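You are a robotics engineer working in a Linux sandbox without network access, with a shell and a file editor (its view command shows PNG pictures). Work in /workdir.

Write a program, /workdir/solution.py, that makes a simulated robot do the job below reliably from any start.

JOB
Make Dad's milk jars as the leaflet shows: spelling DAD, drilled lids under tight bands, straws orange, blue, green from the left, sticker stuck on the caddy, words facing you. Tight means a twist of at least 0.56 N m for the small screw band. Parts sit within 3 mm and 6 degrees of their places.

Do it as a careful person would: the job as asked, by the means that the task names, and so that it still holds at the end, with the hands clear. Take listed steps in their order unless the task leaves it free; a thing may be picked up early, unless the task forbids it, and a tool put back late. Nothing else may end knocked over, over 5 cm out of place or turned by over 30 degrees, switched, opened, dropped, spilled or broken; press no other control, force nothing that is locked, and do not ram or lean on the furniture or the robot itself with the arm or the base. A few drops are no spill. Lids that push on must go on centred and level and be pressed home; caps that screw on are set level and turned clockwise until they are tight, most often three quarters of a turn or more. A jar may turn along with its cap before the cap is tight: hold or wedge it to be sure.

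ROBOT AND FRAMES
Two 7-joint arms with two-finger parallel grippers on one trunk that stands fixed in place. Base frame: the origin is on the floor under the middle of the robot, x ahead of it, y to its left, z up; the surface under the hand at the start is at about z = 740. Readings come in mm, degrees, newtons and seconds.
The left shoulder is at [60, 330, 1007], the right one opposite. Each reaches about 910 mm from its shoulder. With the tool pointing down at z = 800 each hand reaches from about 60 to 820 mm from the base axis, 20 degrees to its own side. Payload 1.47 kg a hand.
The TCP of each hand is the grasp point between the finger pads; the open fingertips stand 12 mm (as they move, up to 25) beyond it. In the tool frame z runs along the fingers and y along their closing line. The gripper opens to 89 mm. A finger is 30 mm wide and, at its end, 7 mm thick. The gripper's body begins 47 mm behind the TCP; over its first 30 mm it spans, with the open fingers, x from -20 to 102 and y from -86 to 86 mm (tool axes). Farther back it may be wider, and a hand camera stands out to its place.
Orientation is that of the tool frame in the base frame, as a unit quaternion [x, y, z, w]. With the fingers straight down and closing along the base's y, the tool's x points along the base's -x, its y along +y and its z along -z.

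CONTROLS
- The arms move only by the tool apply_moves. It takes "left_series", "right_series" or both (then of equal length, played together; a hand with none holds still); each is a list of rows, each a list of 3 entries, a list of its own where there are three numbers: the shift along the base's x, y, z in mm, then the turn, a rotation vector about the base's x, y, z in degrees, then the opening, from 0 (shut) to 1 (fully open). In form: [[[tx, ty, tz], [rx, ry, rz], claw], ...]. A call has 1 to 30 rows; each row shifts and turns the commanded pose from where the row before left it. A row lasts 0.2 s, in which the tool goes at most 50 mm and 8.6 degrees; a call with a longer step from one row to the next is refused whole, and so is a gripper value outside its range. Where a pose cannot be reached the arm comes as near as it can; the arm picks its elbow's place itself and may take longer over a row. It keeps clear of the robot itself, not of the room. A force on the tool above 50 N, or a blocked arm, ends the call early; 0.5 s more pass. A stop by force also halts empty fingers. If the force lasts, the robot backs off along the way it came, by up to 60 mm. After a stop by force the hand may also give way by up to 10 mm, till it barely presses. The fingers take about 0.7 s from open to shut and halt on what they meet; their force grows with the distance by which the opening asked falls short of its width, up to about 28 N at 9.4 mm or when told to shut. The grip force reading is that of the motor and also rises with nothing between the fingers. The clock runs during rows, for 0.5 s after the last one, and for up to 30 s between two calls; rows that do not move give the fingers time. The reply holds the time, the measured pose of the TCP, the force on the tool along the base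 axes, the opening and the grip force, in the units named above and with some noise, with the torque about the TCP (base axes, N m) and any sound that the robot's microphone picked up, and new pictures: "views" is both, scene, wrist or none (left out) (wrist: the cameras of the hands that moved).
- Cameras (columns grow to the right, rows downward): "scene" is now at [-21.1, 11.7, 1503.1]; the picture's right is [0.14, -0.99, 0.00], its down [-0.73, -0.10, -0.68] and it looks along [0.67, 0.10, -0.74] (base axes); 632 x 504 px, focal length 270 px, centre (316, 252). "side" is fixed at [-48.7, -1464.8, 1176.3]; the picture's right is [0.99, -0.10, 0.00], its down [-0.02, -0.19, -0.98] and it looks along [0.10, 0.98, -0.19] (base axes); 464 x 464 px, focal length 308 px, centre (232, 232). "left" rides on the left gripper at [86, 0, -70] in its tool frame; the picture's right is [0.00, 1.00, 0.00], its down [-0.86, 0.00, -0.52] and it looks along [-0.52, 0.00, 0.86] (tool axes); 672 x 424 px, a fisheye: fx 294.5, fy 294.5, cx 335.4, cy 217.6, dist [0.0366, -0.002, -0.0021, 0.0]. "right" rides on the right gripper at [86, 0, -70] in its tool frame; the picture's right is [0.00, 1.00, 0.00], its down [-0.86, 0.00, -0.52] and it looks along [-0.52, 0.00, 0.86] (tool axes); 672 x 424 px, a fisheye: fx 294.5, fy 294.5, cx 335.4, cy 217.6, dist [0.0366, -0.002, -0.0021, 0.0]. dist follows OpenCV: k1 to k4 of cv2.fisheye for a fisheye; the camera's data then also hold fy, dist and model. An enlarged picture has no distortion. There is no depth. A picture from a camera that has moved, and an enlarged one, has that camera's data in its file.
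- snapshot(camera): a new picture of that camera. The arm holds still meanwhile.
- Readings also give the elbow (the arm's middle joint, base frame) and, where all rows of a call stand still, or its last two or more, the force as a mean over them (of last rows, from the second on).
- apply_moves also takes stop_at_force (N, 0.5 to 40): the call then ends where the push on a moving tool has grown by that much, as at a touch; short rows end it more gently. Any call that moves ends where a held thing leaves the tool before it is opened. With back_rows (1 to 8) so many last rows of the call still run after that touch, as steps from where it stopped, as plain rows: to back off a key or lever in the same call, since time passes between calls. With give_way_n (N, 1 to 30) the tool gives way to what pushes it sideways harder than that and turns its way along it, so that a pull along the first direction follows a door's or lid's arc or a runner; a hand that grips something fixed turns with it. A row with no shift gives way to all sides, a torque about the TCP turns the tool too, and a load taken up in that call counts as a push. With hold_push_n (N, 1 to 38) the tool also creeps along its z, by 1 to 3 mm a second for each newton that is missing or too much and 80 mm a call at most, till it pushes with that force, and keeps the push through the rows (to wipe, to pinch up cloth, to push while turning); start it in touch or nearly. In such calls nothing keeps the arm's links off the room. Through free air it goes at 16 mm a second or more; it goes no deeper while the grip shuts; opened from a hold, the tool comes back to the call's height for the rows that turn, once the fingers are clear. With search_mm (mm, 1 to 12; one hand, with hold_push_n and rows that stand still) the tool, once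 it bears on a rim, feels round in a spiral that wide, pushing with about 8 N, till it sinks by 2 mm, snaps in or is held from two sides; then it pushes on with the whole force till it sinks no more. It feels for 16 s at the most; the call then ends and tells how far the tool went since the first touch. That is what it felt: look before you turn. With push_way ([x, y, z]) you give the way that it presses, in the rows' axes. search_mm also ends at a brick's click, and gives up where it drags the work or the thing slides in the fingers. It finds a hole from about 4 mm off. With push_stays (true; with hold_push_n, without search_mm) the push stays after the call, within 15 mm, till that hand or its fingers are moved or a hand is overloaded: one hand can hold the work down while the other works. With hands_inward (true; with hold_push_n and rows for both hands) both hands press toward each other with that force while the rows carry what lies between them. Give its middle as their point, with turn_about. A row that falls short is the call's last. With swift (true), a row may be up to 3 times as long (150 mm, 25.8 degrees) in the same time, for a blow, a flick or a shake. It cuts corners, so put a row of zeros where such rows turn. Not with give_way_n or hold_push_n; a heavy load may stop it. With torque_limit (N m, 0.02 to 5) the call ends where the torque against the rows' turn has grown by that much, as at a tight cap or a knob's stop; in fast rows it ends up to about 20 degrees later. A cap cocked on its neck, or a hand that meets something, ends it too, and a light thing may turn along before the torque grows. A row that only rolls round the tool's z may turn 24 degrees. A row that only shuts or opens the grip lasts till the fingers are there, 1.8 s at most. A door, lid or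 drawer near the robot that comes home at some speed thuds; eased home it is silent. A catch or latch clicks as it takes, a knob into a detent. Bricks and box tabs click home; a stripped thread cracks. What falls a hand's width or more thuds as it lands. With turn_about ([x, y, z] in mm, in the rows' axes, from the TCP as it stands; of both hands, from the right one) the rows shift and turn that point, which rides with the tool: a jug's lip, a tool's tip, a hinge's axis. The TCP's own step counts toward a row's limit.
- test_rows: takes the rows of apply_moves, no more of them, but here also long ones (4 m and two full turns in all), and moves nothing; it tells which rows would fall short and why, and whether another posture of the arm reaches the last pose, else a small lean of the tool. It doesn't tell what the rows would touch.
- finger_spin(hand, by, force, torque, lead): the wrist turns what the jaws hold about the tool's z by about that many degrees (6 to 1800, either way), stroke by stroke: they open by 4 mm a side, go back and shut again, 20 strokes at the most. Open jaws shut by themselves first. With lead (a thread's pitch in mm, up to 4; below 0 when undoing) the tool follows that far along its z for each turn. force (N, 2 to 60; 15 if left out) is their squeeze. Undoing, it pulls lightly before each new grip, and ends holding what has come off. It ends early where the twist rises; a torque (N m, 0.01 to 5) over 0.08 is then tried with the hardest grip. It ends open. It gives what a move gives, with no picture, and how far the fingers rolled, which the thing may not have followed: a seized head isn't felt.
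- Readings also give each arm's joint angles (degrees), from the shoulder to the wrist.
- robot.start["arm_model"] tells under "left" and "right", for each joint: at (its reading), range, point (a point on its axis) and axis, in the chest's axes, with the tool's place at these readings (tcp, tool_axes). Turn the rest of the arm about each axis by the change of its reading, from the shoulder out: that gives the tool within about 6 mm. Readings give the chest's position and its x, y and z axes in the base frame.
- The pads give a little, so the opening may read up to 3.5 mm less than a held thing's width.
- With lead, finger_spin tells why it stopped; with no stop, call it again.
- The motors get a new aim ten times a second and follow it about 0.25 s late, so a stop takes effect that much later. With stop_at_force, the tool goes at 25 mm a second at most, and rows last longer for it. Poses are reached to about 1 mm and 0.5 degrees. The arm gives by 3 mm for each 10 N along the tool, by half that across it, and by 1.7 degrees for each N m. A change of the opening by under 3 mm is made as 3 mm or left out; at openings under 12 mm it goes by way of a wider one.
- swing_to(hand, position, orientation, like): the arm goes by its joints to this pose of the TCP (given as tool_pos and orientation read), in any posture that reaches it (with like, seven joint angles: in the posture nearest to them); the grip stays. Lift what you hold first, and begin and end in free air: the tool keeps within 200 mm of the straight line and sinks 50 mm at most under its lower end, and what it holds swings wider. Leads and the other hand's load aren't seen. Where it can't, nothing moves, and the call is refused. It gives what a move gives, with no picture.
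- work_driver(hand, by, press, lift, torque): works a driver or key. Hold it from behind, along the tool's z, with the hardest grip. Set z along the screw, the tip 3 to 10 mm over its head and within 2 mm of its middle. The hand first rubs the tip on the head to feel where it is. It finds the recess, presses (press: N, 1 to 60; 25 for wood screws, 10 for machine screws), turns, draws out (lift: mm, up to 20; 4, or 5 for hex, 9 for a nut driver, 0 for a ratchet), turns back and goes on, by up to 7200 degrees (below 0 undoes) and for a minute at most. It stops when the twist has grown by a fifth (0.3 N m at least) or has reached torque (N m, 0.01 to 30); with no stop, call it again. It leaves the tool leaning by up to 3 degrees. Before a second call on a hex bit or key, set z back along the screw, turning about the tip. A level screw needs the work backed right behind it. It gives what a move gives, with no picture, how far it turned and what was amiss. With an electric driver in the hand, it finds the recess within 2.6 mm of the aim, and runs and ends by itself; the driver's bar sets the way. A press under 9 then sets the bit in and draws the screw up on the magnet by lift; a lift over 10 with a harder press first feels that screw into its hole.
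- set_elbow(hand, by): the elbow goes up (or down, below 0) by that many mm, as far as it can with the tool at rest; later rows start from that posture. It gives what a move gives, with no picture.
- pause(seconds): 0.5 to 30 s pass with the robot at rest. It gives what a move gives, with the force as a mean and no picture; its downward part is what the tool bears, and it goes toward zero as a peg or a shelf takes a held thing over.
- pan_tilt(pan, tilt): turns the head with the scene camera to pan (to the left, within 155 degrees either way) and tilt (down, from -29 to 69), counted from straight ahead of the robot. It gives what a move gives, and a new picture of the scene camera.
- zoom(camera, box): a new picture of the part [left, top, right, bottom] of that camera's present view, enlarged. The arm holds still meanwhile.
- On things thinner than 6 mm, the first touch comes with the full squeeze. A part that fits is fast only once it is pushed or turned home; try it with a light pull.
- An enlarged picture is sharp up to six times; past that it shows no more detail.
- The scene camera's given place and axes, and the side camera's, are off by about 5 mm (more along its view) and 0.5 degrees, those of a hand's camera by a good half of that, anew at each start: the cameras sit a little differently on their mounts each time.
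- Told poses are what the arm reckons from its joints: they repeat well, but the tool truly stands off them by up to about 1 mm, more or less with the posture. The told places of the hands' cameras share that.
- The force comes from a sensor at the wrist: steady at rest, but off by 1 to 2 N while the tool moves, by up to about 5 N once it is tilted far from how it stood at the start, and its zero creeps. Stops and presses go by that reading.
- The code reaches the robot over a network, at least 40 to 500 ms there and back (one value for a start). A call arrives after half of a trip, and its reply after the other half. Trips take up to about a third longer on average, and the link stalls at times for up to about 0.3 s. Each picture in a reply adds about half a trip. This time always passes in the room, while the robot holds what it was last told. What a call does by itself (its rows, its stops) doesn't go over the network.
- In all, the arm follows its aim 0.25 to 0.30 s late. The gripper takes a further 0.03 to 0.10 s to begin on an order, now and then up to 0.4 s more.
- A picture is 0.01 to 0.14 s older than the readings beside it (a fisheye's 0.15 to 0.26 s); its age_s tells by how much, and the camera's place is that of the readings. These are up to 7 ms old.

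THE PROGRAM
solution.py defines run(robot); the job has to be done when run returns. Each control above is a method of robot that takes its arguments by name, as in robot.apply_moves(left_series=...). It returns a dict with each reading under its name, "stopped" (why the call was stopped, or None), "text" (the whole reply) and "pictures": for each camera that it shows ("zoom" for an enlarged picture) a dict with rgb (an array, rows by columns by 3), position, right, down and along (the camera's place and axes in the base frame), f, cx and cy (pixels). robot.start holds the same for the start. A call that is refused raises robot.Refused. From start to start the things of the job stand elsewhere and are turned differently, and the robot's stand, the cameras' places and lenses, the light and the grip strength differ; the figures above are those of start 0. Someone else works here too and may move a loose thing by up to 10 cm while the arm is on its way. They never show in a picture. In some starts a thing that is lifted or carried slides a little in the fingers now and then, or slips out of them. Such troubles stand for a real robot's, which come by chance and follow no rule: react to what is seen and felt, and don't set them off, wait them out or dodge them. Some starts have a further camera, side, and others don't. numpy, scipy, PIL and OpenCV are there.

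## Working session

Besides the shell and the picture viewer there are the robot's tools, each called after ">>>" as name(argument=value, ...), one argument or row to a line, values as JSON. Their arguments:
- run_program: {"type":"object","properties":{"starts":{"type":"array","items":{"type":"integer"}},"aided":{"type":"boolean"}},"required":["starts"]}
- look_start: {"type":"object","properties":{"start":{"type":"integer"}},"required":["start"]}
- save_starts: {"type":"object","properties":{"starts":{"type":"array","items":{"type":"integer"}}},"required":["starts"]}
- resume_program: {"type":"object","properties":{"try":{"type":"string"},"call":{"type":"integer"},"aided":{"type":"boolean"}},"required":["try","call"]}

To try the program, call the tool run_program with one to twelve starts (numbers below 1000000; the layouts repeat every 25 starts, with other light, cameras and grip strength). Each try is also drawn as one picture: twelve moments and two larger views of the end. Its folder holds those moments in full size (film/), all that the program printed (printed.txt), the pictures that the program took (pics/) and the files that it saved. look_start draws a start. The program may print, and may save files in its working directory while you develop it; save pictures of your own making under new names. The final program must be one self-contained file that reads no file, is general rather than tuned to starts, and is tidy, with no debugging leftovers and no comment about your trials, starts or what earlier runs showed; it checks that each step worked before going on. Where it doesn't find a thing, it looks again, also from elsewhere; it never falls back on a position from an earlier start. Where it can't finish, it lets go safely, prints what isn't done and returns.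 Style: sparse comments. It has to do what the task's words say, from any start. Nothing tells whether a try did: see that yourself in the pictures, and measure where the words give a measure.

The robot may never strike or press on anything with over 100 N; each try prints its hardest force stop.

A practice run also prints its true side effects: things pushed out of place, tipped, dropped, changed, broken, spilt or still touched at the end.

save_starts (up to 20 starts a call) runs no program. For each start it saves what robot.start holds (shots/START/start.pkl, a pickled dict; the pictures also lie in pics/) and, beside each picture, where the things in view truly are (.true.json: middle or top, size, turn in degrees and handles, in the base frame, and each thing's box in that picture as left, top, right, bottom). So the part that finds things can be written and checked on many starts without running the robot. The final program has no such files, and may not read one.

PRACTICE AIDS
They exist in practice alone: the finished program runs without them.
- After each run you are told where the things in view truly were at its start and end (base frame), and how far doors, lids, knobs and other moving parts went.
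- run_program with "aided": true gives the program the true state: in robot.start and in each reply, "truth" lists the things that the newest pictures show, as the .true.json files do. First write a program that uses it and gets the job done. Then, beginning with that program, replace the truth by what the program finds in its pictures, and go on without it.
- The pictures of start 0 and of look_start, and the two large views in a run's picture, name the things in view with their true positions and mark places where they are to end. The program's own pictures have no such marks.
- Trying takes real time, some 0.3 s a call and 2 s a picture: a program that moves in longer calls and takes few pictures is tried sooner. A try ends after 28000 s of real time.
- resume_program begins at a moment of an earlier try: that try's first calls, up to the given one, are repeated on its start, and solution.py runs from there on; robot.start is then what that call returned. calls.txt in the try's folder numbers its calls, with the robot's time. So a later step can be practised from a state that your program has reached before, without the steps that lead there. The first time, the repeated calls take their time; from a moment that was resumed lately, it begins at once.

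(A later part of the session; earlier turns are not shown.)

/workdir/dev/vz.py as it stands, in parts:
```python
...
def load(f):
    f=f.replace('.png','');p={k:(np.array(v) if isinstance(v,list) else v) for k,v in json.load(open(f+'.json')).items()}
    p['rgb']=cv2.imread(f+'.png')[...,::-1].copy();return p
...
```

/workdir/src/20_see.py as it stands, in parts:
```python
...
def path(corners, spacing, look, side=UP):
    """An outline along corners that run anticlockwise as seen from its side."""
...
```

>>> run_program(
  starts=[200,201,202,203,204,205,206,207,208,209,210,211],
)

```text
start 200: the program ran to its end; ended at 1060 s after 705 calls; force stops 0; side effects: none; picture: runs/053_start200/film.png
truly, at the start (base frame, mm): oak jar caddy middle [604.0, 34.0, 757.0], turned -88.0 degrees; small mason jar middle [590.0, 322.0, 793.0], turned -89.0 degrees; small drilled lid middle [659.0, -177.0, 759.0], turned -90.0 degrees; striped straw middle [756.0, 306.0, 825.0], turned -89.0 degrees; small mason jar middle [607.0, 229.0, 793.0], turned -89.0 degrees; small drilled lid middle [658.0, -269.0, 759.0], turned -90.0 degrees; striped straw middle [753.0, 426.0, 825.0], turned -89.0 degrees; small mason jar middle [551.0, 434.0, 793.0], turned 120.0 degrees; small drilled lid middle [658.0, -361.0, 759.0], turned -90.0 degrees; striped straw middle [754.0, 366.0, 825.0], turned -89.0 degrees; speech bubble sticker middle [568.0, -252.0, 786.0], turned -90.0 degrees; small screw band middle [746.0, -177.0, 753.0], turned -90.0 degrees; small screw band middle [745.0, -361.0, 753.0], turned -90.0 degrees; small screw band middle [745.0, -269.0, 753.0], turned -90.0 degrees; jar tray middle [650.0, 323.0, 760.0], turned -89.0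 degrees
truly, at the end (base frame, mm): oak jar caddy middle [427.0, -6.0, 757.0], turned -91.0 degrees; small mason jar middle [453.0, 68.0, 799.0], turned -91.0 degrees; small drilled lid middle [451.0, -81.0, 847.0], turned -91.0 degrees; striped straw middle [453.0, 68.0, 832.0], turned -122.0 degrees; small mason jar middle [452.0, -5.0, 799.0], turned -90.0 degrees; small drilled lid middle [452.0, -5.0, 847.0], turned -90.0 degrees; striped straw middle [452.0, -6.0, 832.0], turned -121.0 degrees; small mason jar middle [451.0, -81.0, 799.0], turned -91.0 degrees; small drilled lid middle [453.0, 69.0, 847.0], turned -91.0 degrees; striped straw middle [451.0, -81.0, 832.0], turned -114.0 degrees; speech bubble sticker middle [393.0, -6.0, 774.0], turned -90.0 degrees; small screw band middle [453.0, 68.0, 843.0], turned -97.0 degrees; small screw band middle [452.0, -5.0, 843.0], turned -97.0 degrees; small screw band middle [451.0, -81.0, 843.0], turned -92.0 degrees

start 201: the program ran to its end; ended at 1115 s after 733 calls; force stops 0; side effects: none; picture: runs/053_start201/film.png
truly, at the start (base frame, mm): oak jar caddy middle [609.0, -6.0, 757.0], turned 13.0 degrees; small mason jar middle [584.0, 297.0, 793.0], turned -91.0 degrees; small drilled lid middle [660.0, -185.0, 759.0], turned -90.0 degrees; striped straw middle [749.0, 274.0, 825.0], turned -91.0 degrees; small mason jar middle [598.0, 203.0, 793.0], turned -91.0 degrees; small drilled lid middle [660.0, -277.0, 759.0], turned -90.0 degrees; striped straw middle [751.0, 394.0, 825.0], turned -91.0 degrees; small mason jar middle [550.0, 382.0, 793.0], turned 22.0 degrees; small drilled lid middle [660.0, -369.0, 759.0], turned -90.0 degrees; striped straw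 middle [750.0, 334.0, 825.0], turned -91.0 degrees; speech bubble sticker middle [570.0, -261.0, 786.0], turned -90.0 degrees; small screw band middle [747.0, -185.0, 753.0], turned -90.0 degrees; small screw band middle [747.0, -369.0, 753.0], turned -90.0 degrees; small screw band middle [747.0, -277.0, 753.0], turned -90.0 degrees; lid tray middle [655.0, -280.0, 763.0], turned -90.0 degrees; jar tray middle [645.0, 296.0, 760.0], turned -91.0 degrees
truly, at the end (base frame, mm): oak jar caddy middle [427.0, -6.0, 757.0], turned -90.0 degrees; small mason jar middle [452.0, -81.0, 799.0], turned -90.0 degrees; small drilled lid middle [452.0, 69.0, 847.0], turned -89.0 degrees; striped straw middle [452.0, 69.0, 832.0], turned -125.0 degrees; small mason jar middle [452.0, -5.0, 799.0], turned -91.0 degrees; small drilled lid middle [452.0, -5.0, 847.0], turned -91.0 degrees; striped straw middle [451.0, -5.0, 832.0], turned -124.0 degrees; small mason jar middle [452.0, 69.0, 799.0], turned -90.0 degrees; small drilled lid middle [452.0, -81.0, 847.0], turned -91.0 degrees; striped straw middle [452.0, -81.0, 832.0], turned -125.0 degrees; speech bubble sticker middle [391.0, -7.0, 774.0], turned -91.0 degrees; small screw band middle [452.0, 69.0, 843.0], turned -97.0 degrees; small screw band middle [452.0, -81.0, 843.0], turned -95.0 degrees; small screw band middle [452.0, -5.0, 843.0], turned -98.0 degrees

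start 202: the program ran to its end; ended at 1469 s after 890 calls; force stops 0; side effects: none; picture: runs/053_start202/film.png
truly, at the start (base frame, mm): oak jar caddy middle [538.0, 27.0, 757.0], turned -147.0 degrees; small mason jar middle [587.0, 326.0, 793.0], turned -87.0 degrees; small drilled lid middle [650.0, -172.0, 759.0], turned -91.0 degrees; striped straw middle [753.0, 315.0, 825.0], turned -87.0 degrees; small mason jar middle [607.0, 234.0, 793.0], turned -87.0 degrees; small drilled lid middle [648.0, -264.0, 759.0], turned -91.0 degrees; striped straw middle [746.0, 435.0, 825.0], turned -87.0 degrees; small mason jar middle [607.0, 412.0, 793.0], turned -85.0 degrees; small drilled lid middle [646.0, -356.0, 759.0], turned -91.0 degrees; striped straw middle [750.0, 375.0, 825.0], turned -87.0 degrees; speech bubble sticker middle [558.0, -246.0, 786.0], turned -91.0 degrees; small screw band middle [737.0, -174.0, 753.0], turned -91.0 degrees; small screw band middle [733.0, -358.0, 753.0], turned -91.0 degrees; small screw band middle [735.0, -266.0, 753.0], turned -91.0 degrees; lid tray middle [643.0, -267.0, 763.0], turned -91.0 degrees; jar tray middle [647.0, 329.0, 760.0], turned -87.0 degrees
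truly, at the end (base frame, mm): oak jar caddy middle [427.0, -5.0, 757.0], turned -90.0 degrees; small mason jar middle [454.0, -78.0, 799.0], turned -90.0 degrees; small drilled lid middle [454.0, -78.0, 847.0], turned -92.0 degrees; striped straw middle [455.0, 68.0, 832.0], turned -120.0 degrees; small mason jar middle [453.0, -5.0, 799.0], turned -90.0 degrees; small drilled lid middle [453.0, -5.0, 847.0], turned -92.0 degrees; striped straw middle [452.0, -5.0, 832.0], turned -121.0 degrees; small mason jar middle [453.0, 69.0, 799.0], turned -90.0 degrees; small drilled lid middle [454.0, 69.0, 847.0], turned -94.0 degrees; striped straw middle [454.0, -79.0, 832.0], turned -120.0 degrees; speech bubble sticker middle [393.0, -4.0, 774.0], turned -90.0 degrees; small screw band middle [454.0, -78.0, 843.0], turned -98.0 degrees; small screw band middle [454.0, 69.0, 843.0], turned 125.0 degrees; small screw band middle [453.0, -5.0, 843.0], turned -99.0 degrees
band 1: the fingers met something beside the band
band 1: the fingers met something beside the band
band 1: the fingers met something beside the band

start 203: the program ran to its end; ended at 1330 s after 785 calls; force stops 0; side effects: none; picture: runs/053_start203/film.png
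truly, at the start (base frame, mm): oak jar caddy middle [576.0, 12.0, 757.0], turned 32.0 degrees; small mason jar middle [592.0, 321.0, 793.0], turned -88.0 degrees; small drilled lid middle [660.0, -185.0, 759.0], turned -90.0 degrees; striped straw middle [757.0, 306.0, 825.0], turned -88.0 degrees; small mason jar middle [609.0, 228.0, 793.0], turned -88.0 degrees; small drilled lid middle [660.0, -277.0, 759.0], turned -90.0 degrees; striped straw middle [754.0, 426.0, 825.0], turned -88.0 degrees; small mason jar middle [599.0, 414.0, 793.0], turned -88.0 degrees; small drilled lid middle [660.0, -369.0, 759.0], turned -90.0 degrees; striped straw middle [755.0, 366.0, 825.0], turned -88.0 degrees; speech bubble sticker middle [570.0, -261.0, 786.0], turned -90.0 degrees; small screw band middle [747.0, -185.0, 753.0], turned -90.0 degrees; small screw band middle [747.0, -369.0, 753.0], turned -90.0 degrees; small screw band middle [747.0, -277.0, 753.0], turned -90.0 degrees
truly, at the end (base frame, mm): oak jar caddy middle [426.0, -6.0, 757.0], turned -91.0 degrees; small mason jar middle [450.0, -81.0, 799.0], turned -91.0 degrees; small drilled lid middle [450.0, -81.0, 847.0], turned -92.0 degrees; striped straw middle [454.0, 68.0, 832.0], turned -121.0 degrees; small mason jar middle [451.0, -7.0, 799.0], turned -91.0 degrees; small drilled lid middle [451.0, -7.0, 847.0], turned -92.0 degrees; striped straw middle [451.0, -7.0, 832.0], turned -121.0 degrees; small mason jar middle [454.0, 67.0, 799.0], turned -91.0 degrees; small drilled lid middle [454.0, 67.0, 847.0], turned -91.0 degrees; striped straw middle [450.0, -81.0, 832.0], turned -121.0 degrees; speech bubble sticker middle [393.0, -5.0, 774.0], turned -91.0 degrees; small screw band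 middle [450.0, -81.0, 843.0], turned -97.0 degrees; small screw band middle [454.0, 67.0, 843.0], turned -99.0 degrees; small screw band middle [451.0, -7.0, 843.0], turned -143.0 degrees
band 2: the band is not in the hand
band 2: the fingers met something beside the band

start 204: the program ran to its end; ended at 1262 s after 712 calls; force stops 0; side effects: none; picture: runs/053_start204/film.png
truly, at the start (base frame, mm): oak jar caddy middle [674.0, 55.0, 757.0], turned -11.0 degrees; small mason jar middle [597.0, 317.0, 793.0], turned -90.0 degrees; small drilled lid middle [660.0, -185.0, 759.0], turned -90.0 degrees; striped straw middle [762.0, 298.0, 825.0], turned -90.0 degrees; small mason jar middle [612.0, 224.0, 793.0], turned -90.0 degrees; small drilled lid middle [660.0, -277.0, 759.0], turned -90.0 degrees; striped straw middle [761.0, 418.0, 825.0], turned -90.0 degrees; small mason jar middle [563.0, 406.0, 793.0], turned -134.0 degrees; small drilled lid middle [660.0, -369.0, 759.0], turned -90.0 degrees; striped straw middle [761.0, 358.0, 825.0], turned -90.0 degrees; speech bubble sticker middle [570.0, -260.0, 786.0], turned -90.0 degrees; small screw band middle [747.0, -185.0, 753.0], turned -90.0 degrees; small screw band middle [747.0, -369.0, 753.0], turned -90.0 degrees; small screw band middle [747.0, -277.0, 753.0], turned -90.0 degrees; jar tray middle [657.0, 318.0, 760.0], turned -90.0 degrees
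truly, at the end (base frame, mm): oak jar caddy middle [428.0, -7.0, 757.0], turned -91.0 degrees; small mason jar middle [453.0, -81.0, 799.0], turned -91.0 degrees; small drilled lid middle [454.0, 67.0, 847.0], turned -91.0 degrees; striped straw middle [453.0, 66.0, 832.0], turned -123.0 degrees; small mason jar middle [453.0, -7.0, 799.0], turned -90.0 degrees; small drilled lid middle [453.0, -7.0, 847.0], turned -91.0 degrees; striped straw middle [453.0, -7.0, 832.0], turned -123.0 degrees; small mason jar middle [454.0, 67.0, 799.0], turned -90.0 degrees; small drilled lid middle [453.0, -81.0, 847.0], turned -93.0 degrees; striped straw middle [453.0, -81.0, 832.0], turned -123.0 degrees; speech bubble sticker middle [393.0, -7.0, 774.0], turned -91.0 degrees; small screw band middle [454.0, 67.0, 843.0], turned -98.0 degrees; small screw band middle [453.0, -7.0, 843.0], turned -99.0 degrees; small screw band middle [453.0, -81.0, 843.0], turned -99.0 degrees
band 2: the band is not in the hand

start 205: the program ran to its end; ended at 1285 s after 751 calls; force stops 0; side effects: none; picture: runs/053_start205/film.png
truly, at the start (base frame, mm): oak jar caddy middle [620.0, -1.0, 757.0], turned 14.0 degrees; small mason jar middle [588.0, 287.0, 793.0], turned -92.0 degrees; small drilled lid middle [651.0, -193.0, 759.0], turned -94.0 degrees; striped straw middle [753.0, 263.0, 825.0], turned -92.0 degrees; small mason jar middle [600.0, 194.0, 793.0], turned -92.0 degrees; small drilled lid middle [644.0, -285.0, 759.0], turned -94.0 degrees; striped straw middle [756.0, 383.0, 825.0], turned -92.0 degrees; small mason jar middle [587.0, 395.0, 793.0], turned 86.0 degrees; small drilled lid middle [637.0, -376.0, 759.0], turned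 -94.0 degrees; striped straw middle [754.0, 323.0, 825.0], turned -92.0 degrees; speech bubble sticker middle [555.0, -262.0, 786.0], turned -94.0 degrees; small screw band middle [737.0, -199.0, 753.0], turned -94.0 degrees; small screw band middle [724.0, -383.0, 753.0], turned -94.0 degrees; small screw band middle [731.0, -291.0, 753.0], turned -94.0 degrees; jar tray middle [648.0, 286.0, 760.0], turned -92.0 degrees
truly, at the end (base frame, mm): oak jar caddy middle [428.0, -4.0, 757.0], turned -91.0 degrees; small mason jar middle [455.0, 69.0, 799.0], turned -91.0 degrees; small drilled lid middle [452.0, -79.0, 847.0], turned -95.0 degrees; striped straw middle [455.0, 69.0, 832.0], turned -126.0 degrees; small mason jar middle [454.0, -5.0, 799.0], turned -91.0 degrees; small drilled lid middle [454.0, -5.0, 847.0], turned -100.0 degrees; striped straw middle [454.0, -4.0, 832.0], turned -125.0 degrees; small mason jar middle [452.0, -79.0, 799.0], turned -91.0 degrees; small drilled lid middle [455.0, 69.0, 847.0], turned -95.0 degrees; striped straw middle [453.0, -79.0, 832.0], turned -125.0 degrees; speech bubble sticker middle [395.0, -4.0, 774.0], turned -91.0 degrees; small screw band middle [452.0, -79.0, 843.0], turned -102.0 degrees; small screw band middle [455.0, 69.0, 843.0], turned -102.0 degrees; small screw band middle [454.0, -5.0, 843.0], turned -103.0 degrees

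start 206: the program ran to its end; ended at 1369 s after 669 calls; force stops 0; side effects: none; picture: runs/053_start206/film.png
truly, at the start (base frame, mm): oak jar caddy middle [609.0, -78.0, 757.0], turned -85.0 degrees; small mason jar middle [595.0, 220.0, 793.0], turned -90.0 degrees; small drilled lid middle [656.0, -289.0, 759.0], turned -92.0 degrees; striped straw middle [760.0, 200.0, 825.0], turned -90.0 degrees; small mason jar middle [610.0, 127.0, 793.0], turned -90.0 degrees; small drilled lid middle [653.0, -380.0, 759.0], turned -92.0 degrees; striped straw middle [760.0, 320.0, 825.0], turned -90.0 degrees; small mason jar middle [577.0, 322.0, 793.0], turned 111.0 degrees; small drilled lid middle [650.0, -472.0, 759.0], turned -92.0 degrees; striped straw middle [760.0, 260.0, 825.0], turned -90.0 degrees; speech bubble sticker middle [563.0, -361.0, 786.0], turned -92.0 degrees; small screw band middle [743.0, -291.0, 753.0], turned -92.0 degrees; small screw band middle [737.0, -475.0, 753.0], turned -92.0 degrees; small screw band middle [740.0, -383.0, 753.0], turned -92.0 degrees; jar tray middle [655.0, 220.0, 760.0], turned -90.0 degrees; lid tray middle [648.0, -383.0, 763.0], turned -92.0 degrees
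truly, at the end (base frame, mm): oak jar caddy middle [427.0, -5.0, 757.0], turned -91.0 degrees; small mason jar middle [454.0, 69.0, 799.0], turned -91.0 degrees; small drilled lid middle [451.0, -78.0, 847.0], turned -92.0 degrees; striped straw middle [454.0, 69.0, 832.0], turned -123.0 degrees; small mason jar middle [454.0, -5.0, 799.0], turned -90.0 degrees; small drilled lid middle [454.0, -5.0, 847.0], turned -92.0 degrees; striped straw middle [454.0, -5.0, 832.0], turned -123.0 degrees; small mason jar middle [451.0, -79.0, 799.0], turned -90.0 degrees; small drilled lid middle [453.0, 69.0, 847.0], turned -94.0 degrees; striped straw middle [452.0, -79.0, 832.0], turned -123.0 degrees; speech bubble sticker middle [393.0, -5.0, 774.0], turned -92.0 degrees; small screw band middle [451.0, -79.0, 843.0], turned -99.0 degrees; small screw band middle [454.0, 69.0, 843.0], turned -98.0 degrees; small screw band middle [454.0, -5.0, 843.0], turned -99.0 degrees; lid tray middle [648.0, -383.0, 763.0], turned -92.0 degrees

start 207: the program ran to its end; ended at 1036 s after 660 calls; force stops 0; side effects: none; picture: runs/053_start207/film.png
truly, at the start (base frame, mm): oak jar caddy middle [528.0, 10.0, 757.0], turned 29.0 degrees; small mason jar middle [591.0, 309.0, 793.0], turned -92.0 degrees; small drilled lid middle [660.0, -185.0, 759.0], turned -90.0 degrees; striped straw middle [755.0, 283.0, 825.0], turned -92.0 degrees; small mason jar middle [602.0, 216.0, 793.0], turned -92.0 degrees; small drilled lid middle [660.0, -277.0, 759.0], turned -90.0 degrees; striped straw middle [760.0, 402.0, 825.0], turned -92.0 degrees; small mason jar middle [547.0, 407.0, 793.0], turned 123.0 degrees; small drilled lid middle [660.0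, -369.0, 759.0], turned -90.0 degrees; striped straw middle [757.0, 342.0, 825.0], turned -92.0 degrees; speech bubble sticker middle [570.0, -260.0, 786.0], turned -90.0 degrees; small screw band middle [747.0, -185.0, 753.0], turned -90.0 degrees; small screw band middle [747.0, -369.0, 753.0], turned -90.0 degrees; small screw band middle [747.0, -277.0, 753.0], turned -90.0 degrees; jar tray middle [651.0, 307.0, 760.0], turned -92.0 degrees; lid tray middle [655.0, -280.0, 763.0], turned -90.0 degrees
truly, at the end (base frame, mm): oak jar caddy middle [426.0, -6.0, 757.0], turned -91.0 degrees; small mason jar middle [453.0, 68.0, 799.0], turned -92.0 degrees; small drilled lid middle [454.0, 68.0, 847.0], turned -92.0 degrees; striped straw middle [454.0, 68.0, 832.0], turned -126.0 degrees; small mason jar middle [451.0, -6.0, 799.0], turned -91.0 degrees; small drilled lid middle [450.0, -80.0, 847.0], turned -92.0 degrees; striped straw middle [452.0, -6.0, 832.0], turned -126.0 degrees; small mason jar middle [450.0, -80.0, 799.0], turned -92.0 degrees; small drilled lid middle [451.0, -5.0, 847.0], turned -91.0 degrees; striped straw middle [450.0, -79.0, 832.0], turned -126.0 degrees; speech bubble sticker middle [392.0, -5.0, 774.0], turned -92.0 degrees; small screw band middle [450.0, -80.0, 843.0], turned -99.0 degrees; small screw band middle [454.0, 68.0, 843.0], turned -98.0 degrees; small screw band middle [451.0, -6.0, 843.0], turned -98.0 degrees

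start 208: the program ran to its end; ended at 1104 s after 718 calls; force stops 0; side effects: none; picture: runs/053_start208/film.png
truly, at the start (base frame, mm): oak jar caddy middle [614.0, 29.0, 757.0], turned 169.0 degrees; small mason jar middle [584.0, 311.0, 793.0], turned -86.0 degrees; small drilled lid middle [659.0, -188.0, 759.0], turned -92.0 degrees; striped straw middle [750.0, 302.0, 825.0], turned -86.0 degrees; small mason jar middle [605.0, 219.0, 793.0], turned -86.0 degrees; small drilled lid middle [656.0, -280.0, 759.0], turned -92.0 degrees; striped straw middle [742.0, 422.0, 825.0], turned -86.0 degrees; small mason jar middle [588.0, 405.0, 793.0], turned -86.0 degrees; small drilled lid middle [654.0, -372.0, 759.0], turned -92.0 degrees; striped straw middle [746.0, 362.0, 825.0], turned -86.0 degrees; speech bubble sticker middle [566.0, -262.0, 786.0], turned -92.0 degrees; small screw band middle [746.0, -191.0, 753.0], turned -92.0 degrees; small screw band middle [741.0, -375.0, 753.0], turned -92.0 degrees; small screw band middle [743.0, -283.0, 753.0], turned -92.0 degrees
truly, at the end (base frame, mm): oak jar caddy middle [428.0, -8.0, 757.0], turned -91.0 degrees; small mason jar middle [452.0, -83.0, 799.0], turned -90.0 degrees; small drilled lid middle [453.0, -82.0, 847.0], turned -92.0 degrees; striped straw middle [455.0, 65.0, 832.0], turned -120.0 degrees; small mason jar middle [453.0, -8.0, 799.0], turned -91.0 degrees; small drilled lid middle [453.0, -8.0, 847.0], turned -92.0 degrees; striped straw middle [452.0, -8.0, 832.0], turned -120.0 degrees; small mason jar middle [454.0, 66.0, 799.0], turned -91.0 degrees; small drilled lid middle [454.0, 66.0, 847.0], turned -93.0 degrees; striped straw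 middle [453.0, -83.0, 832.0], turned -120.0 degrees; speech bubble sticker middle [395.0, -7.0, 774.0], turned -92.0 degrees; small screw band middle [452.0, -83.0, 843.0], turned -97.0 degrees; small screw band middle [454.0, 66.0, 843.0], turned -97.0 degrees; small screw band middle [453.0, -8.0, 843.0], turned -99.0 degrees
band 1: the band is not in the hand

start 209: the program ran to its end; ended at 1139 s after 719 calls; force stops 0; side effects: none; picture: runs/053_start209/film.png
truly, at the start (base frame, mm): oak jar caddy middle [603.0, 11.0, 757.0], turned -6.0 degrees; small mason jar middle [591.0, 330.0, 793.0], turned -92.0 degrees; small drilled lid middle [653.0, -193.0, 759.0], turned -90.0 degrees; striped straw middle [755.0, 304.0, 825.0], turned -92.0 degrees; small mason jar middle [603.0, 236.0, 793.0], turned -92.0 degrees; small drilled lid middle [654.0, -285.0, 759.0], turned -90.0 degrees; striped straw middle [759.0, 424.0, 825.0], turned -92.0 degrees; small mason jar middle [592.0, 445.0, 793.0], turned 9.0 degrees; small drilled lid middle [654.0, -377.0, 759.0], turned -90.0 degrees; striped straw middle [757.0, 364.0, 825.0], turned -92.0 degrees; speech bubble sticker middle [564.0, -269.0, 786.0], turned -90.0 degrees; small screw band middle [740.0, -193.0, 753.0], turned -90.0 degrees; small screw band middle [741.0, -377.0, 753.0], turned -90.0 degrees; small screw band middle [741.0, -285.0, 753.0], turned -90.0 degrees; lid tray middle [649.0, -288.0, 763.0], turned -90.0 degrees
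truly, at the end (base frame, mm): oak jar caddy middle [423.0, -8.0, 757.0], turned -92.0 degrees; small mason jar middle [451.0, 66.0, 799.0], turned -92.0 degrees; small drilled lid middle [451.0, 66.0, 847.0], turned -90.0 degrees; striped straw middle [451.0, 66.0, 832.0], turned -126.0 degrees; small mason jar middle [448.0, -9.0, 799.0], turned -92.0 degrees; small drilled lid middle [448.0, -9.0, 847.0], turned -91.0 degrees; striped straw middle [448.0, -8.0, 832.0], turned -126.0 degrees; small mason jar middle [447.0, -83.0, 799.0], turned -92.0 degrees; small drilled lid middle [447.0, -83.0, 847.0], turned -96.0 degrees; striped straw middle [448.0, -84.0, 832.0], turned -126.0 degrees; speech bubble sticker middle [388.0, -5.0, 774.0], turned -92.0 degrees; small screw band middle [451.0, 66.0, 843.0], turned -101.0 degrees; small screw band middle [447.0, -83.0, 843.0], turned -161.0 degrees; small screw band middle [449.0, -9.0, 843.0], turned -97.0 degrees

start 210: the program ran to its end; ended at 1244 s after 748 calls; force stops 0; side effects: none; picture: runs/053_start210/film.png
truly, at the start (base frame, mm): oak jar caddy middle [579.0, 67.0, 757.0], turned 25.0 degrees; small mason jar middle [592.0, 362.0, 793.0], turned -91.0 degrees; small drilled lid middle [660.0, -135.0, 759.0], turned -90.0 degrees; striped straw middle [756.0, 338.0, 825.0], turned -91.0 degrees; small mason jar middle [604.0, 268.0, 793.0], turned -91.0 degrees; small drilled lid middle [660.0, -227.0, 759.0], turned -90.0 degrees; striped straw middle [759.0, 458.0, 825.0], turned -91.0 degrees; small mason jar middle [584.0, 454.0, 793.0], turned 79.0 degrees; small drilled lid middle [660.0, -319.0, 759.0], turned -90.0 degrees; striped straw middle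 [758.0, 398.0, 825.0], turned -91.0 degrees; speech bubble sticker middle [570.0, -210.0, 786.0], turned -90.0 degrees; small screw band middle [747.0, -135.0, 753.0], turned -90.0 degrees; small screw band middle [747.0, -319.0, 753.0], turned -90.0 degrees; small screw band middle [747.0, -227.0, 753.0], turned -90.0 degrees; jar tray middle [652.0, 360.0, 760.0], turned -91.0 degrees; lid tray middle [655.0, -230.0, 763.0], turned -90.0 degrees
truly, at the end (base frame, mm): oak jar caddy middle [428.0, -2.0, 757.0], turned -91.0 degrees; small mason jar middle [456.0, 71.0, 799.0], turned -90.0 degrees; small drilled lid middle [456.0, 71.0, 847.0], turned -92.0 degrees; striped straw middle [456.0, 72.0, 832.0], turned -125.0 degrees; small mason jar middle [453.0, -2.0, 799.0], turned -91.0 degrees; small drilled lid middle [454.0, -2.0, 847.0], turned -91.0 degrees; striped straw middle [453.0, -3.0, 832.0], turned -125.0 degrees; small mason jar middle [452.0, -76.0, 799.0], turned -90.0 degrees; small drilled lid middle [453.0, -76.0, 847.0], turned -89.0 degrees; striped straw middle [452.0, -76.0, 832.0], turned -125.0 degrees; speech bubble sticker middle [394.0, -2.0, 774.0], turned -91.0 degrees; small screw band middle [453.0, -76.0, 843.0], turned -97.0 degrees; small screw band middle [456.0, 71.0, 843.0], turned -97.0 degrees; small screw band middle [453.0, -2.0, 843.0], turned -98.0 degrees

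start 211: the program ran to its end; ended at 1384 s after 773 calls; force stops 0; side effects: none; picture: runs/053_start211/film.png
truly, at the start (base frame, mm): oak jar caddy middle [559.0, 34.0, 757.0], turned -169.0 degrees; small mason jar middle [595.0, 320.0, 793.0], turned -90.0 degrees; small drilled lid middle [662.0, -179.0, 759.0], turned -90.0 degrees; striped straw middle [760.0, 300.0, 825.0], turned -90.0 degrees; small mason jar middle [610.0, 227.0, 793.0], turned -90.0 degrees; small drilled lid middle [662.0, -271.0, 759.0], turned -90.0 degrees; striped straw middle [760.0, 420.0, 825.0], turned -90.0 degrees; small mason jar middle [572.0, 497.0, 787.0], turned -1.0 degrees; small drilled lid middle [661.0, -363.0, 759.0], turned -90.0 degrees; striped straw middle [760.0, 360.0, 825.0], turned -90.0 degrees; speech bubble sticker middle [571.0, -254.0, 786.0], turned -90.0 degrees; small screw band middle [749.0, -179.0, 753.0], turned -90.0 degrees; small screw band middle [748.0, -363.0, 753.0], turned -90.0 degrees; small screw band middle [749.0, -271.0, 753.0], turned -90.0 degrees; lid tray middle [657.0, -274.0, 763.0], turned -90.0 degrees
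truly, at the end (base frame, mm): oak jar caddy middle [426.0, -4.0, 757.0], turned -90.0 degrees; small mason jar middle [453.0, 69.0, 799.0], turned -90.0 degrees; small drilled lid middle [453.0, 69.0, 847.0], turned -91.0 degrees; striped straw middle [452.0, 68.0, 832.0], turned -124.0 degrees; small mason jar middle [451.0, -5.0, 799.0], turned -91.0 degrees; small drilled lid middle [452.0, -80.0, 847.0], turned -91.0 degrees; striped straw middle [451.0, -5.0, 832.0], turned -123.0 degrees; small mason jar middle [452.0, -79.0, 799.0], turned -90.0 degrees; small drilled lid middle [451.0, -5.0, 847.0], turned -89.0 degrees; striped straw middle [454.0, -79.0, 832.0], turned -123.0 degrees; speech bubble sticker middle [392.0, -4.0, 774.0], turned -91.0 degrees; small screw band middle [452.0, -5.0, 843.0], turned -98.0 degrees; small screw band middle [452.0, -79.0, 843.0], turned -98.0 degrees; small screw band middle [453.0, 69.0, 843.0], turned -97.0 degrees
jar 1: the jar has slipped
```

```bash
cd /workdir; ls runs/053_start202; cat runs/053_start202/printed.txt | cut -c1-300; sed -n 1,5p runs/053_start202/calls.txt | cut -c1-250; cat > /tmp/chk.py <<'EOF'
import numpy as np
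R={200:((427,-6,-91),(393,-6,-90),[(453,68,-91),(452,-5,-90),(451,-81,-91)]),
201:((427,-6,-90),(391,-7,-91),[(452,69,-90),(452,-5,-91),(452,-81,-90)]),
202:((427,-5,-90),(393,-4,-90),[(453,69,-90),(453,-5,-90),(454,-78,-90)]),
203:((426,-6,-91),(393,-5,-91),[(454,67,-91),(451,-7,-91),(450,-81,-91)]),
204:((428,-7,-91),(393,-7,-91),[(454,67,-90),(453,-7,-90),(453,-81,-91)]),
205:((428,-4,-91),(395,-4,-91),[(455,69,-91),(454,-5,-91),(452,-79,-91)]),
206:((427,-5,-91),(393,-5,-92),[(454,69,-91),(454,-5,-90),(451,-79,-90)]),
207:((426,-6,-91),(392,-5,-92),[(453,68,-92),(451,-6,-91),(450,-80,-92)]),
208:((428,-8,-91),(395,-7,-92),[(454,66,-91),(453,-8,-91),(452,-83,-90)]),
209:((423,-8,-92),(388,-5,-92),[(451,66,-92),(448,-9,-92),(447,-83,-92)]),
210:((428,-2,-91),(394,-2,-91),[(456,71,-90),(453,-2,-91),(452,-76,-90)]),
211:((426,-4,-90),(392,-4,-91),[(453,69,-90),(451,-5,-91),(452,-79,-90)])}
for k,(c,s,js) in R.items():
    a=np.radians(c[2]+90);M=np.array([[np.cos(a),np.sin(a)],[-np.sin(a),np.cos(a)]])
    e=M@(np.subtract(s[:2],c[:2]))-(-34,0)
    print(k,'sticker',np.round(e,1),round(np.hypot(*e),1),s[2]-c[2],'jars',[(round(float(np.hypot(*(M@np.subtract(j[:2],c[:2])-(26,y)))),1),j[2]-c[2]) for j,y in zip(js,(74,0,-74))])
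EOF
python3 /tmp/chk.py
```

```text
calls.txt
film
film.png
pics
printed.txt
solution.py
band 1: the fingers met something beside the band
band 1: the fingers met something beside the band
band 1: the fingers met something beside the band
1 0.1 s snapshot
2 0.5 s snapshot
3 2.0 s pan_tilt
4 7.2 s swing_to
5 8.8 s apply_moves
200 sticker [ 0.  -0.6] 0.6 1 jars [(1.4, 0), (1.8, 1), (0.9, 0)]
201 sticker [-2. -1.] 2.2 -1 jars [(1.4, 0), (1.4, -1), (1.4, 0)]
202 sticker [0. 1.] 1.0 0 jars [(0.0, 0), (0.0, 0), (1.4, 0)]
203 sticker [1.  0.4] 1.1 0 jars [(0.9, 0), (1.1, 0), (0.9, 0)]
204 sticker [-1.  -0.6] 1.2 0 jars [(1.4, 1), (1.1, 1), (0.5, 0)]
205 sticker [ 1.  -0.6] 1.2 0 jars [(0.6, 0), (0.5, 0), (0.9, 0)]
206 sticker [ 0.  -0.6] 0.6 -1 jars [(0.5, 0), (1.1, 1), (0.8, 1)]
207 sticker [-0.   0.4] 0.4 -1 jars [(0.5, -1), (1.1, 0), (0.8, -1)]
208 sticker [1.  0.4] 1.1 -1 jars [(1.4, 0), (1.1, 0), (0.9, 1)]
209 sticker [-1.1  1.8] 2.1 0 jars [(1.1, 0), (1.0, 0), (0.6, 0)]
210 sticker [ 0.  -0.6] 0.6 0 jars [(0.9, 1), (1.1, 0), (0.8, 1)]
211 sticker [0. 0.] 0.0 -1 jars [(1.4, 0), (1.4, -1), (1.0, 0)]
```

View /workdir/runs/053_start202/film.png

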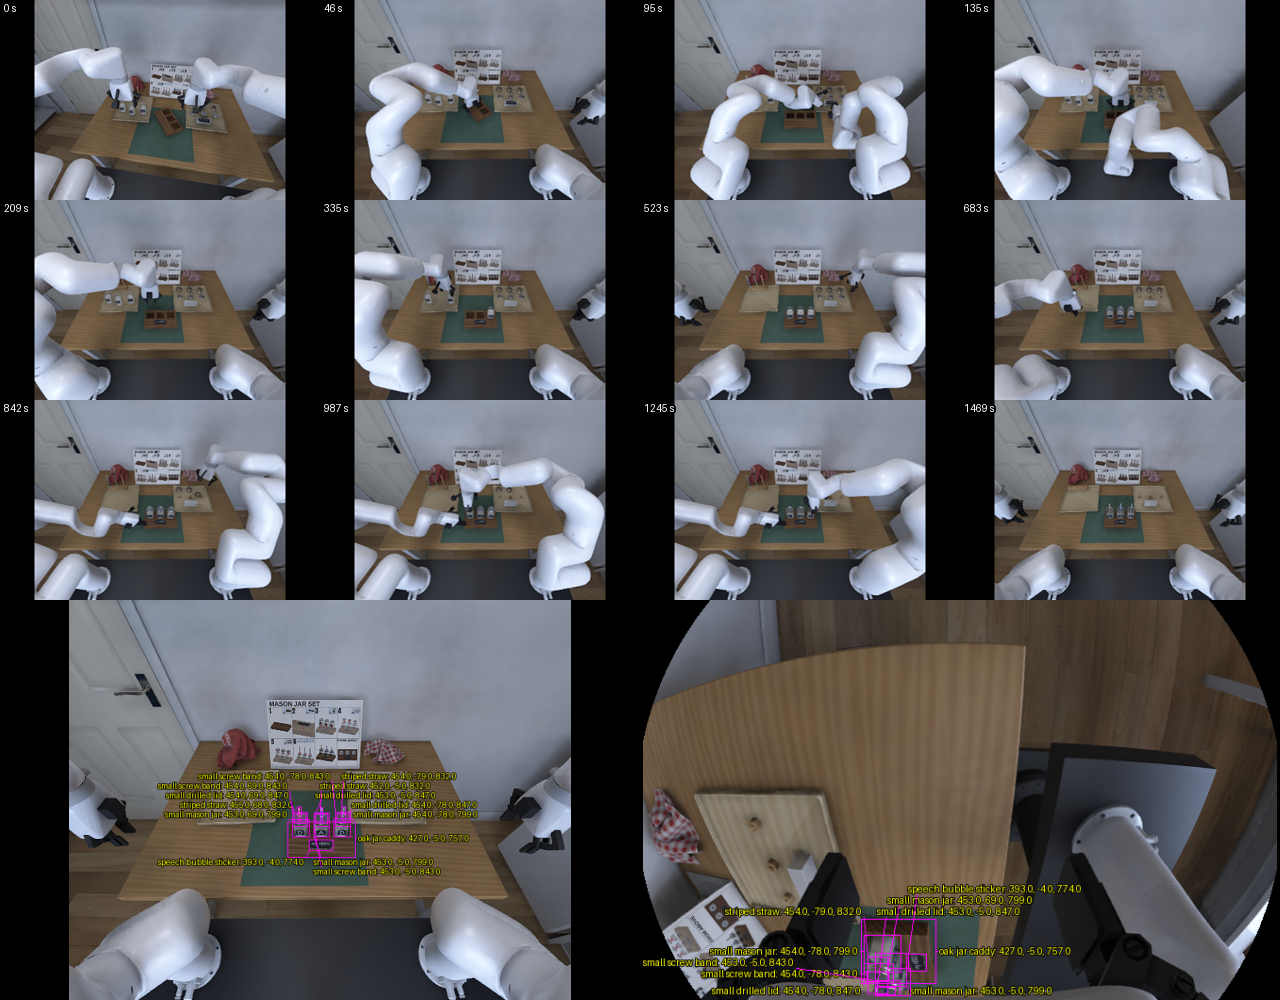

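```bash
cd /workdir; ls runs/053_start202/pics | tail -8; ls runs/053_start202/film; cat > dev/ends.py <<'EOF'
import sys,glob,os
from PIL import Image,ImageDraw
runs=sorted(glob.glob('/workdir/runs/%s_start*'%sys.argv[1]))
W=400;im=Image.new('RGB',(4*W,((len(runs)+3)//4)*W))
for i,r in enumerate(runs):
    p=sorted(glob.glob(r+'/pics/*zoom*.png'),key=lambda s:int(os.path.basename(s).split('_')[0]))[-2]
    t=Image.open(p).convert('RGB').resize((W,W));ImageDraw.Draw(t).text((4,4),os.path.basename(r),fill='yellow');im.paste(t,(i%4*W,i//4*W))
im.save('/workdir/pics/ends.png')
EOF
python3 dev/ends.py 053
```

```text
950_zoom.json
950_zoom.png
952_zoom.json
952_zoom.png
953_zoom.json
953_zoom.png
954_zoom.json
954_zoom.png
00_0s.png
01_46s.png
02_95s.png
03_135s.png
04_209s.png
05_335s.png
06_523s.png
07_683s.png
08_842s.png
09_987s.png
10_1245s.png
11_1469s.png
```

View /workdir/pics/ends.png

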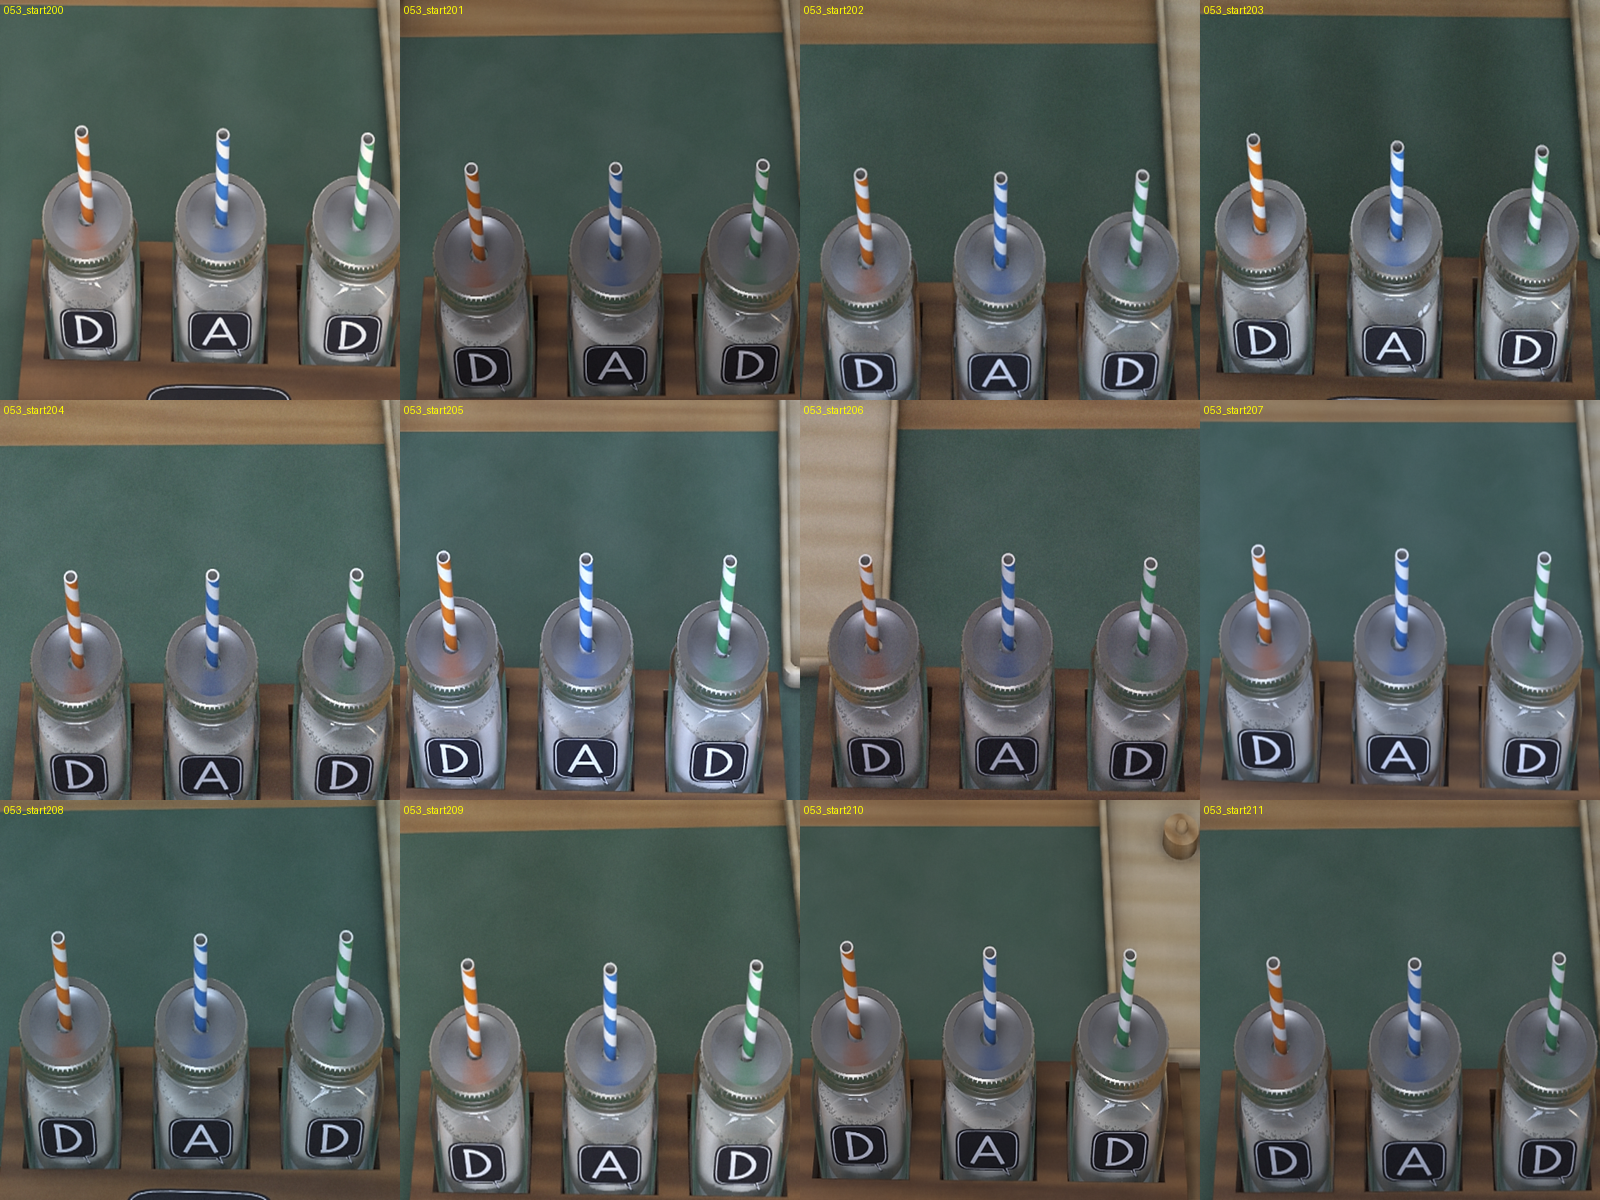

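```bash
cd /workdir; cat runs/053_start202/pics/954_zoom.json | cut -c1-600; echo; cat > dev/seq.py <<'EOF'
import sys,glob,os,json
import numpy as np
from PIL import Image,ImageDraw
# seq.py RUN xmin ymax from to : hand zooms whose camera stood at x>xmin,y<ymax
r='/workdir/runs/'+sys.argv[1];xmin,ymax,a,b=map(float,sys.argv[2:6]);out=[]
for p in sorted(glob.glob(r+'/pics/*zoom.png'),key=lambda s:int(os.path.basename(s).split('_')[0])):
    n=int(os.path.basename(p).split('_')[0]);j=json.load(open(p[:-3]+'json'));pos=j.get('position') or j.get('camera',{}).get('position')
    if a<=n<=b and pos[2]<1200 and pos[0]>xmin and pos[1]<ymax: out.append((n,p,pos))
W=300;C=5;im=Image.new('RGB',(C*W,((len(out)+C-1)//C)*W))
for i,(n,p,pos) in enumerate(out):
    t=Image.open(p).convert('RGB').resize((W,W));ImageDraw.Draw(t).text((4,4),'%d %s'%(n,np.round(pos).astype(int)),fill='red');im.paste(t,(i%C*W,i//C*W))
im.save('/workdir/pics/m.png');print(len(out))
EOF
python3 dev/seq.py 053_start202 540 0 480 760
```

```text
{"position": [-22.7, -0.1, 1499.5], "right": [-0.0011, -1.0, 0.0], "down": [-0.7652, 0.0008, -0.6437], "along": [0.6437, -0.0007, -0.7652], "f": 2338.0, "cx": 83.6, "cy": 146.8, "age_s": 0.039}

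12
```

View /workdir/pics/m.png

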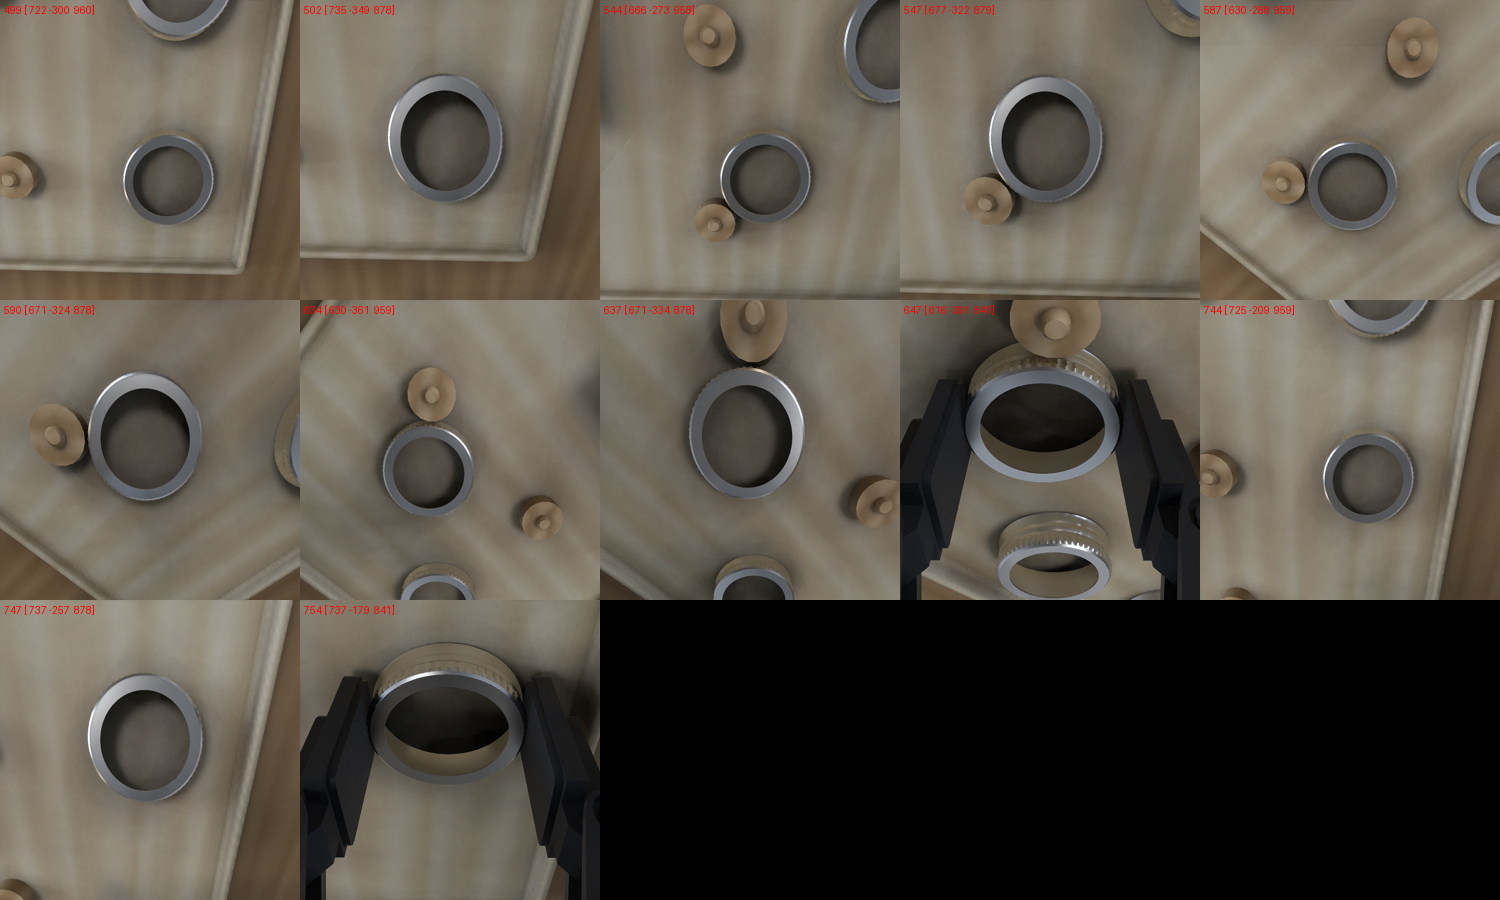

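```bash
cd /workdir; python3 dev/seq.py 053_start203 540 0 480 760; cp pics/m.png pics/m203.png; python3 dev/seq.py 053_start204 540 0 440 700; cp pics/m.png pics/m204.png; python3 dev/seq.py 053_start208 540 0 440 700; cp pics/m.png pics/m208.png; python3 - <<'EOF'
from PIL import Image
ims=[Image.open('/workdir/pics/m%d.png'%k) for k in (203,204,208)]
im=Image.new('RGB',(1500,sum(i.height for i in ims)+20),'white');y=0
for i in ims: im.paste(i,(0,y));y+=i.height+10
im=im.resize((im.width*2//3,im.height*2//3));im.save('/workdir/pics/m.png');print(im.size)
EOF
```

```text
10
11
11
(1000, 1613)
```

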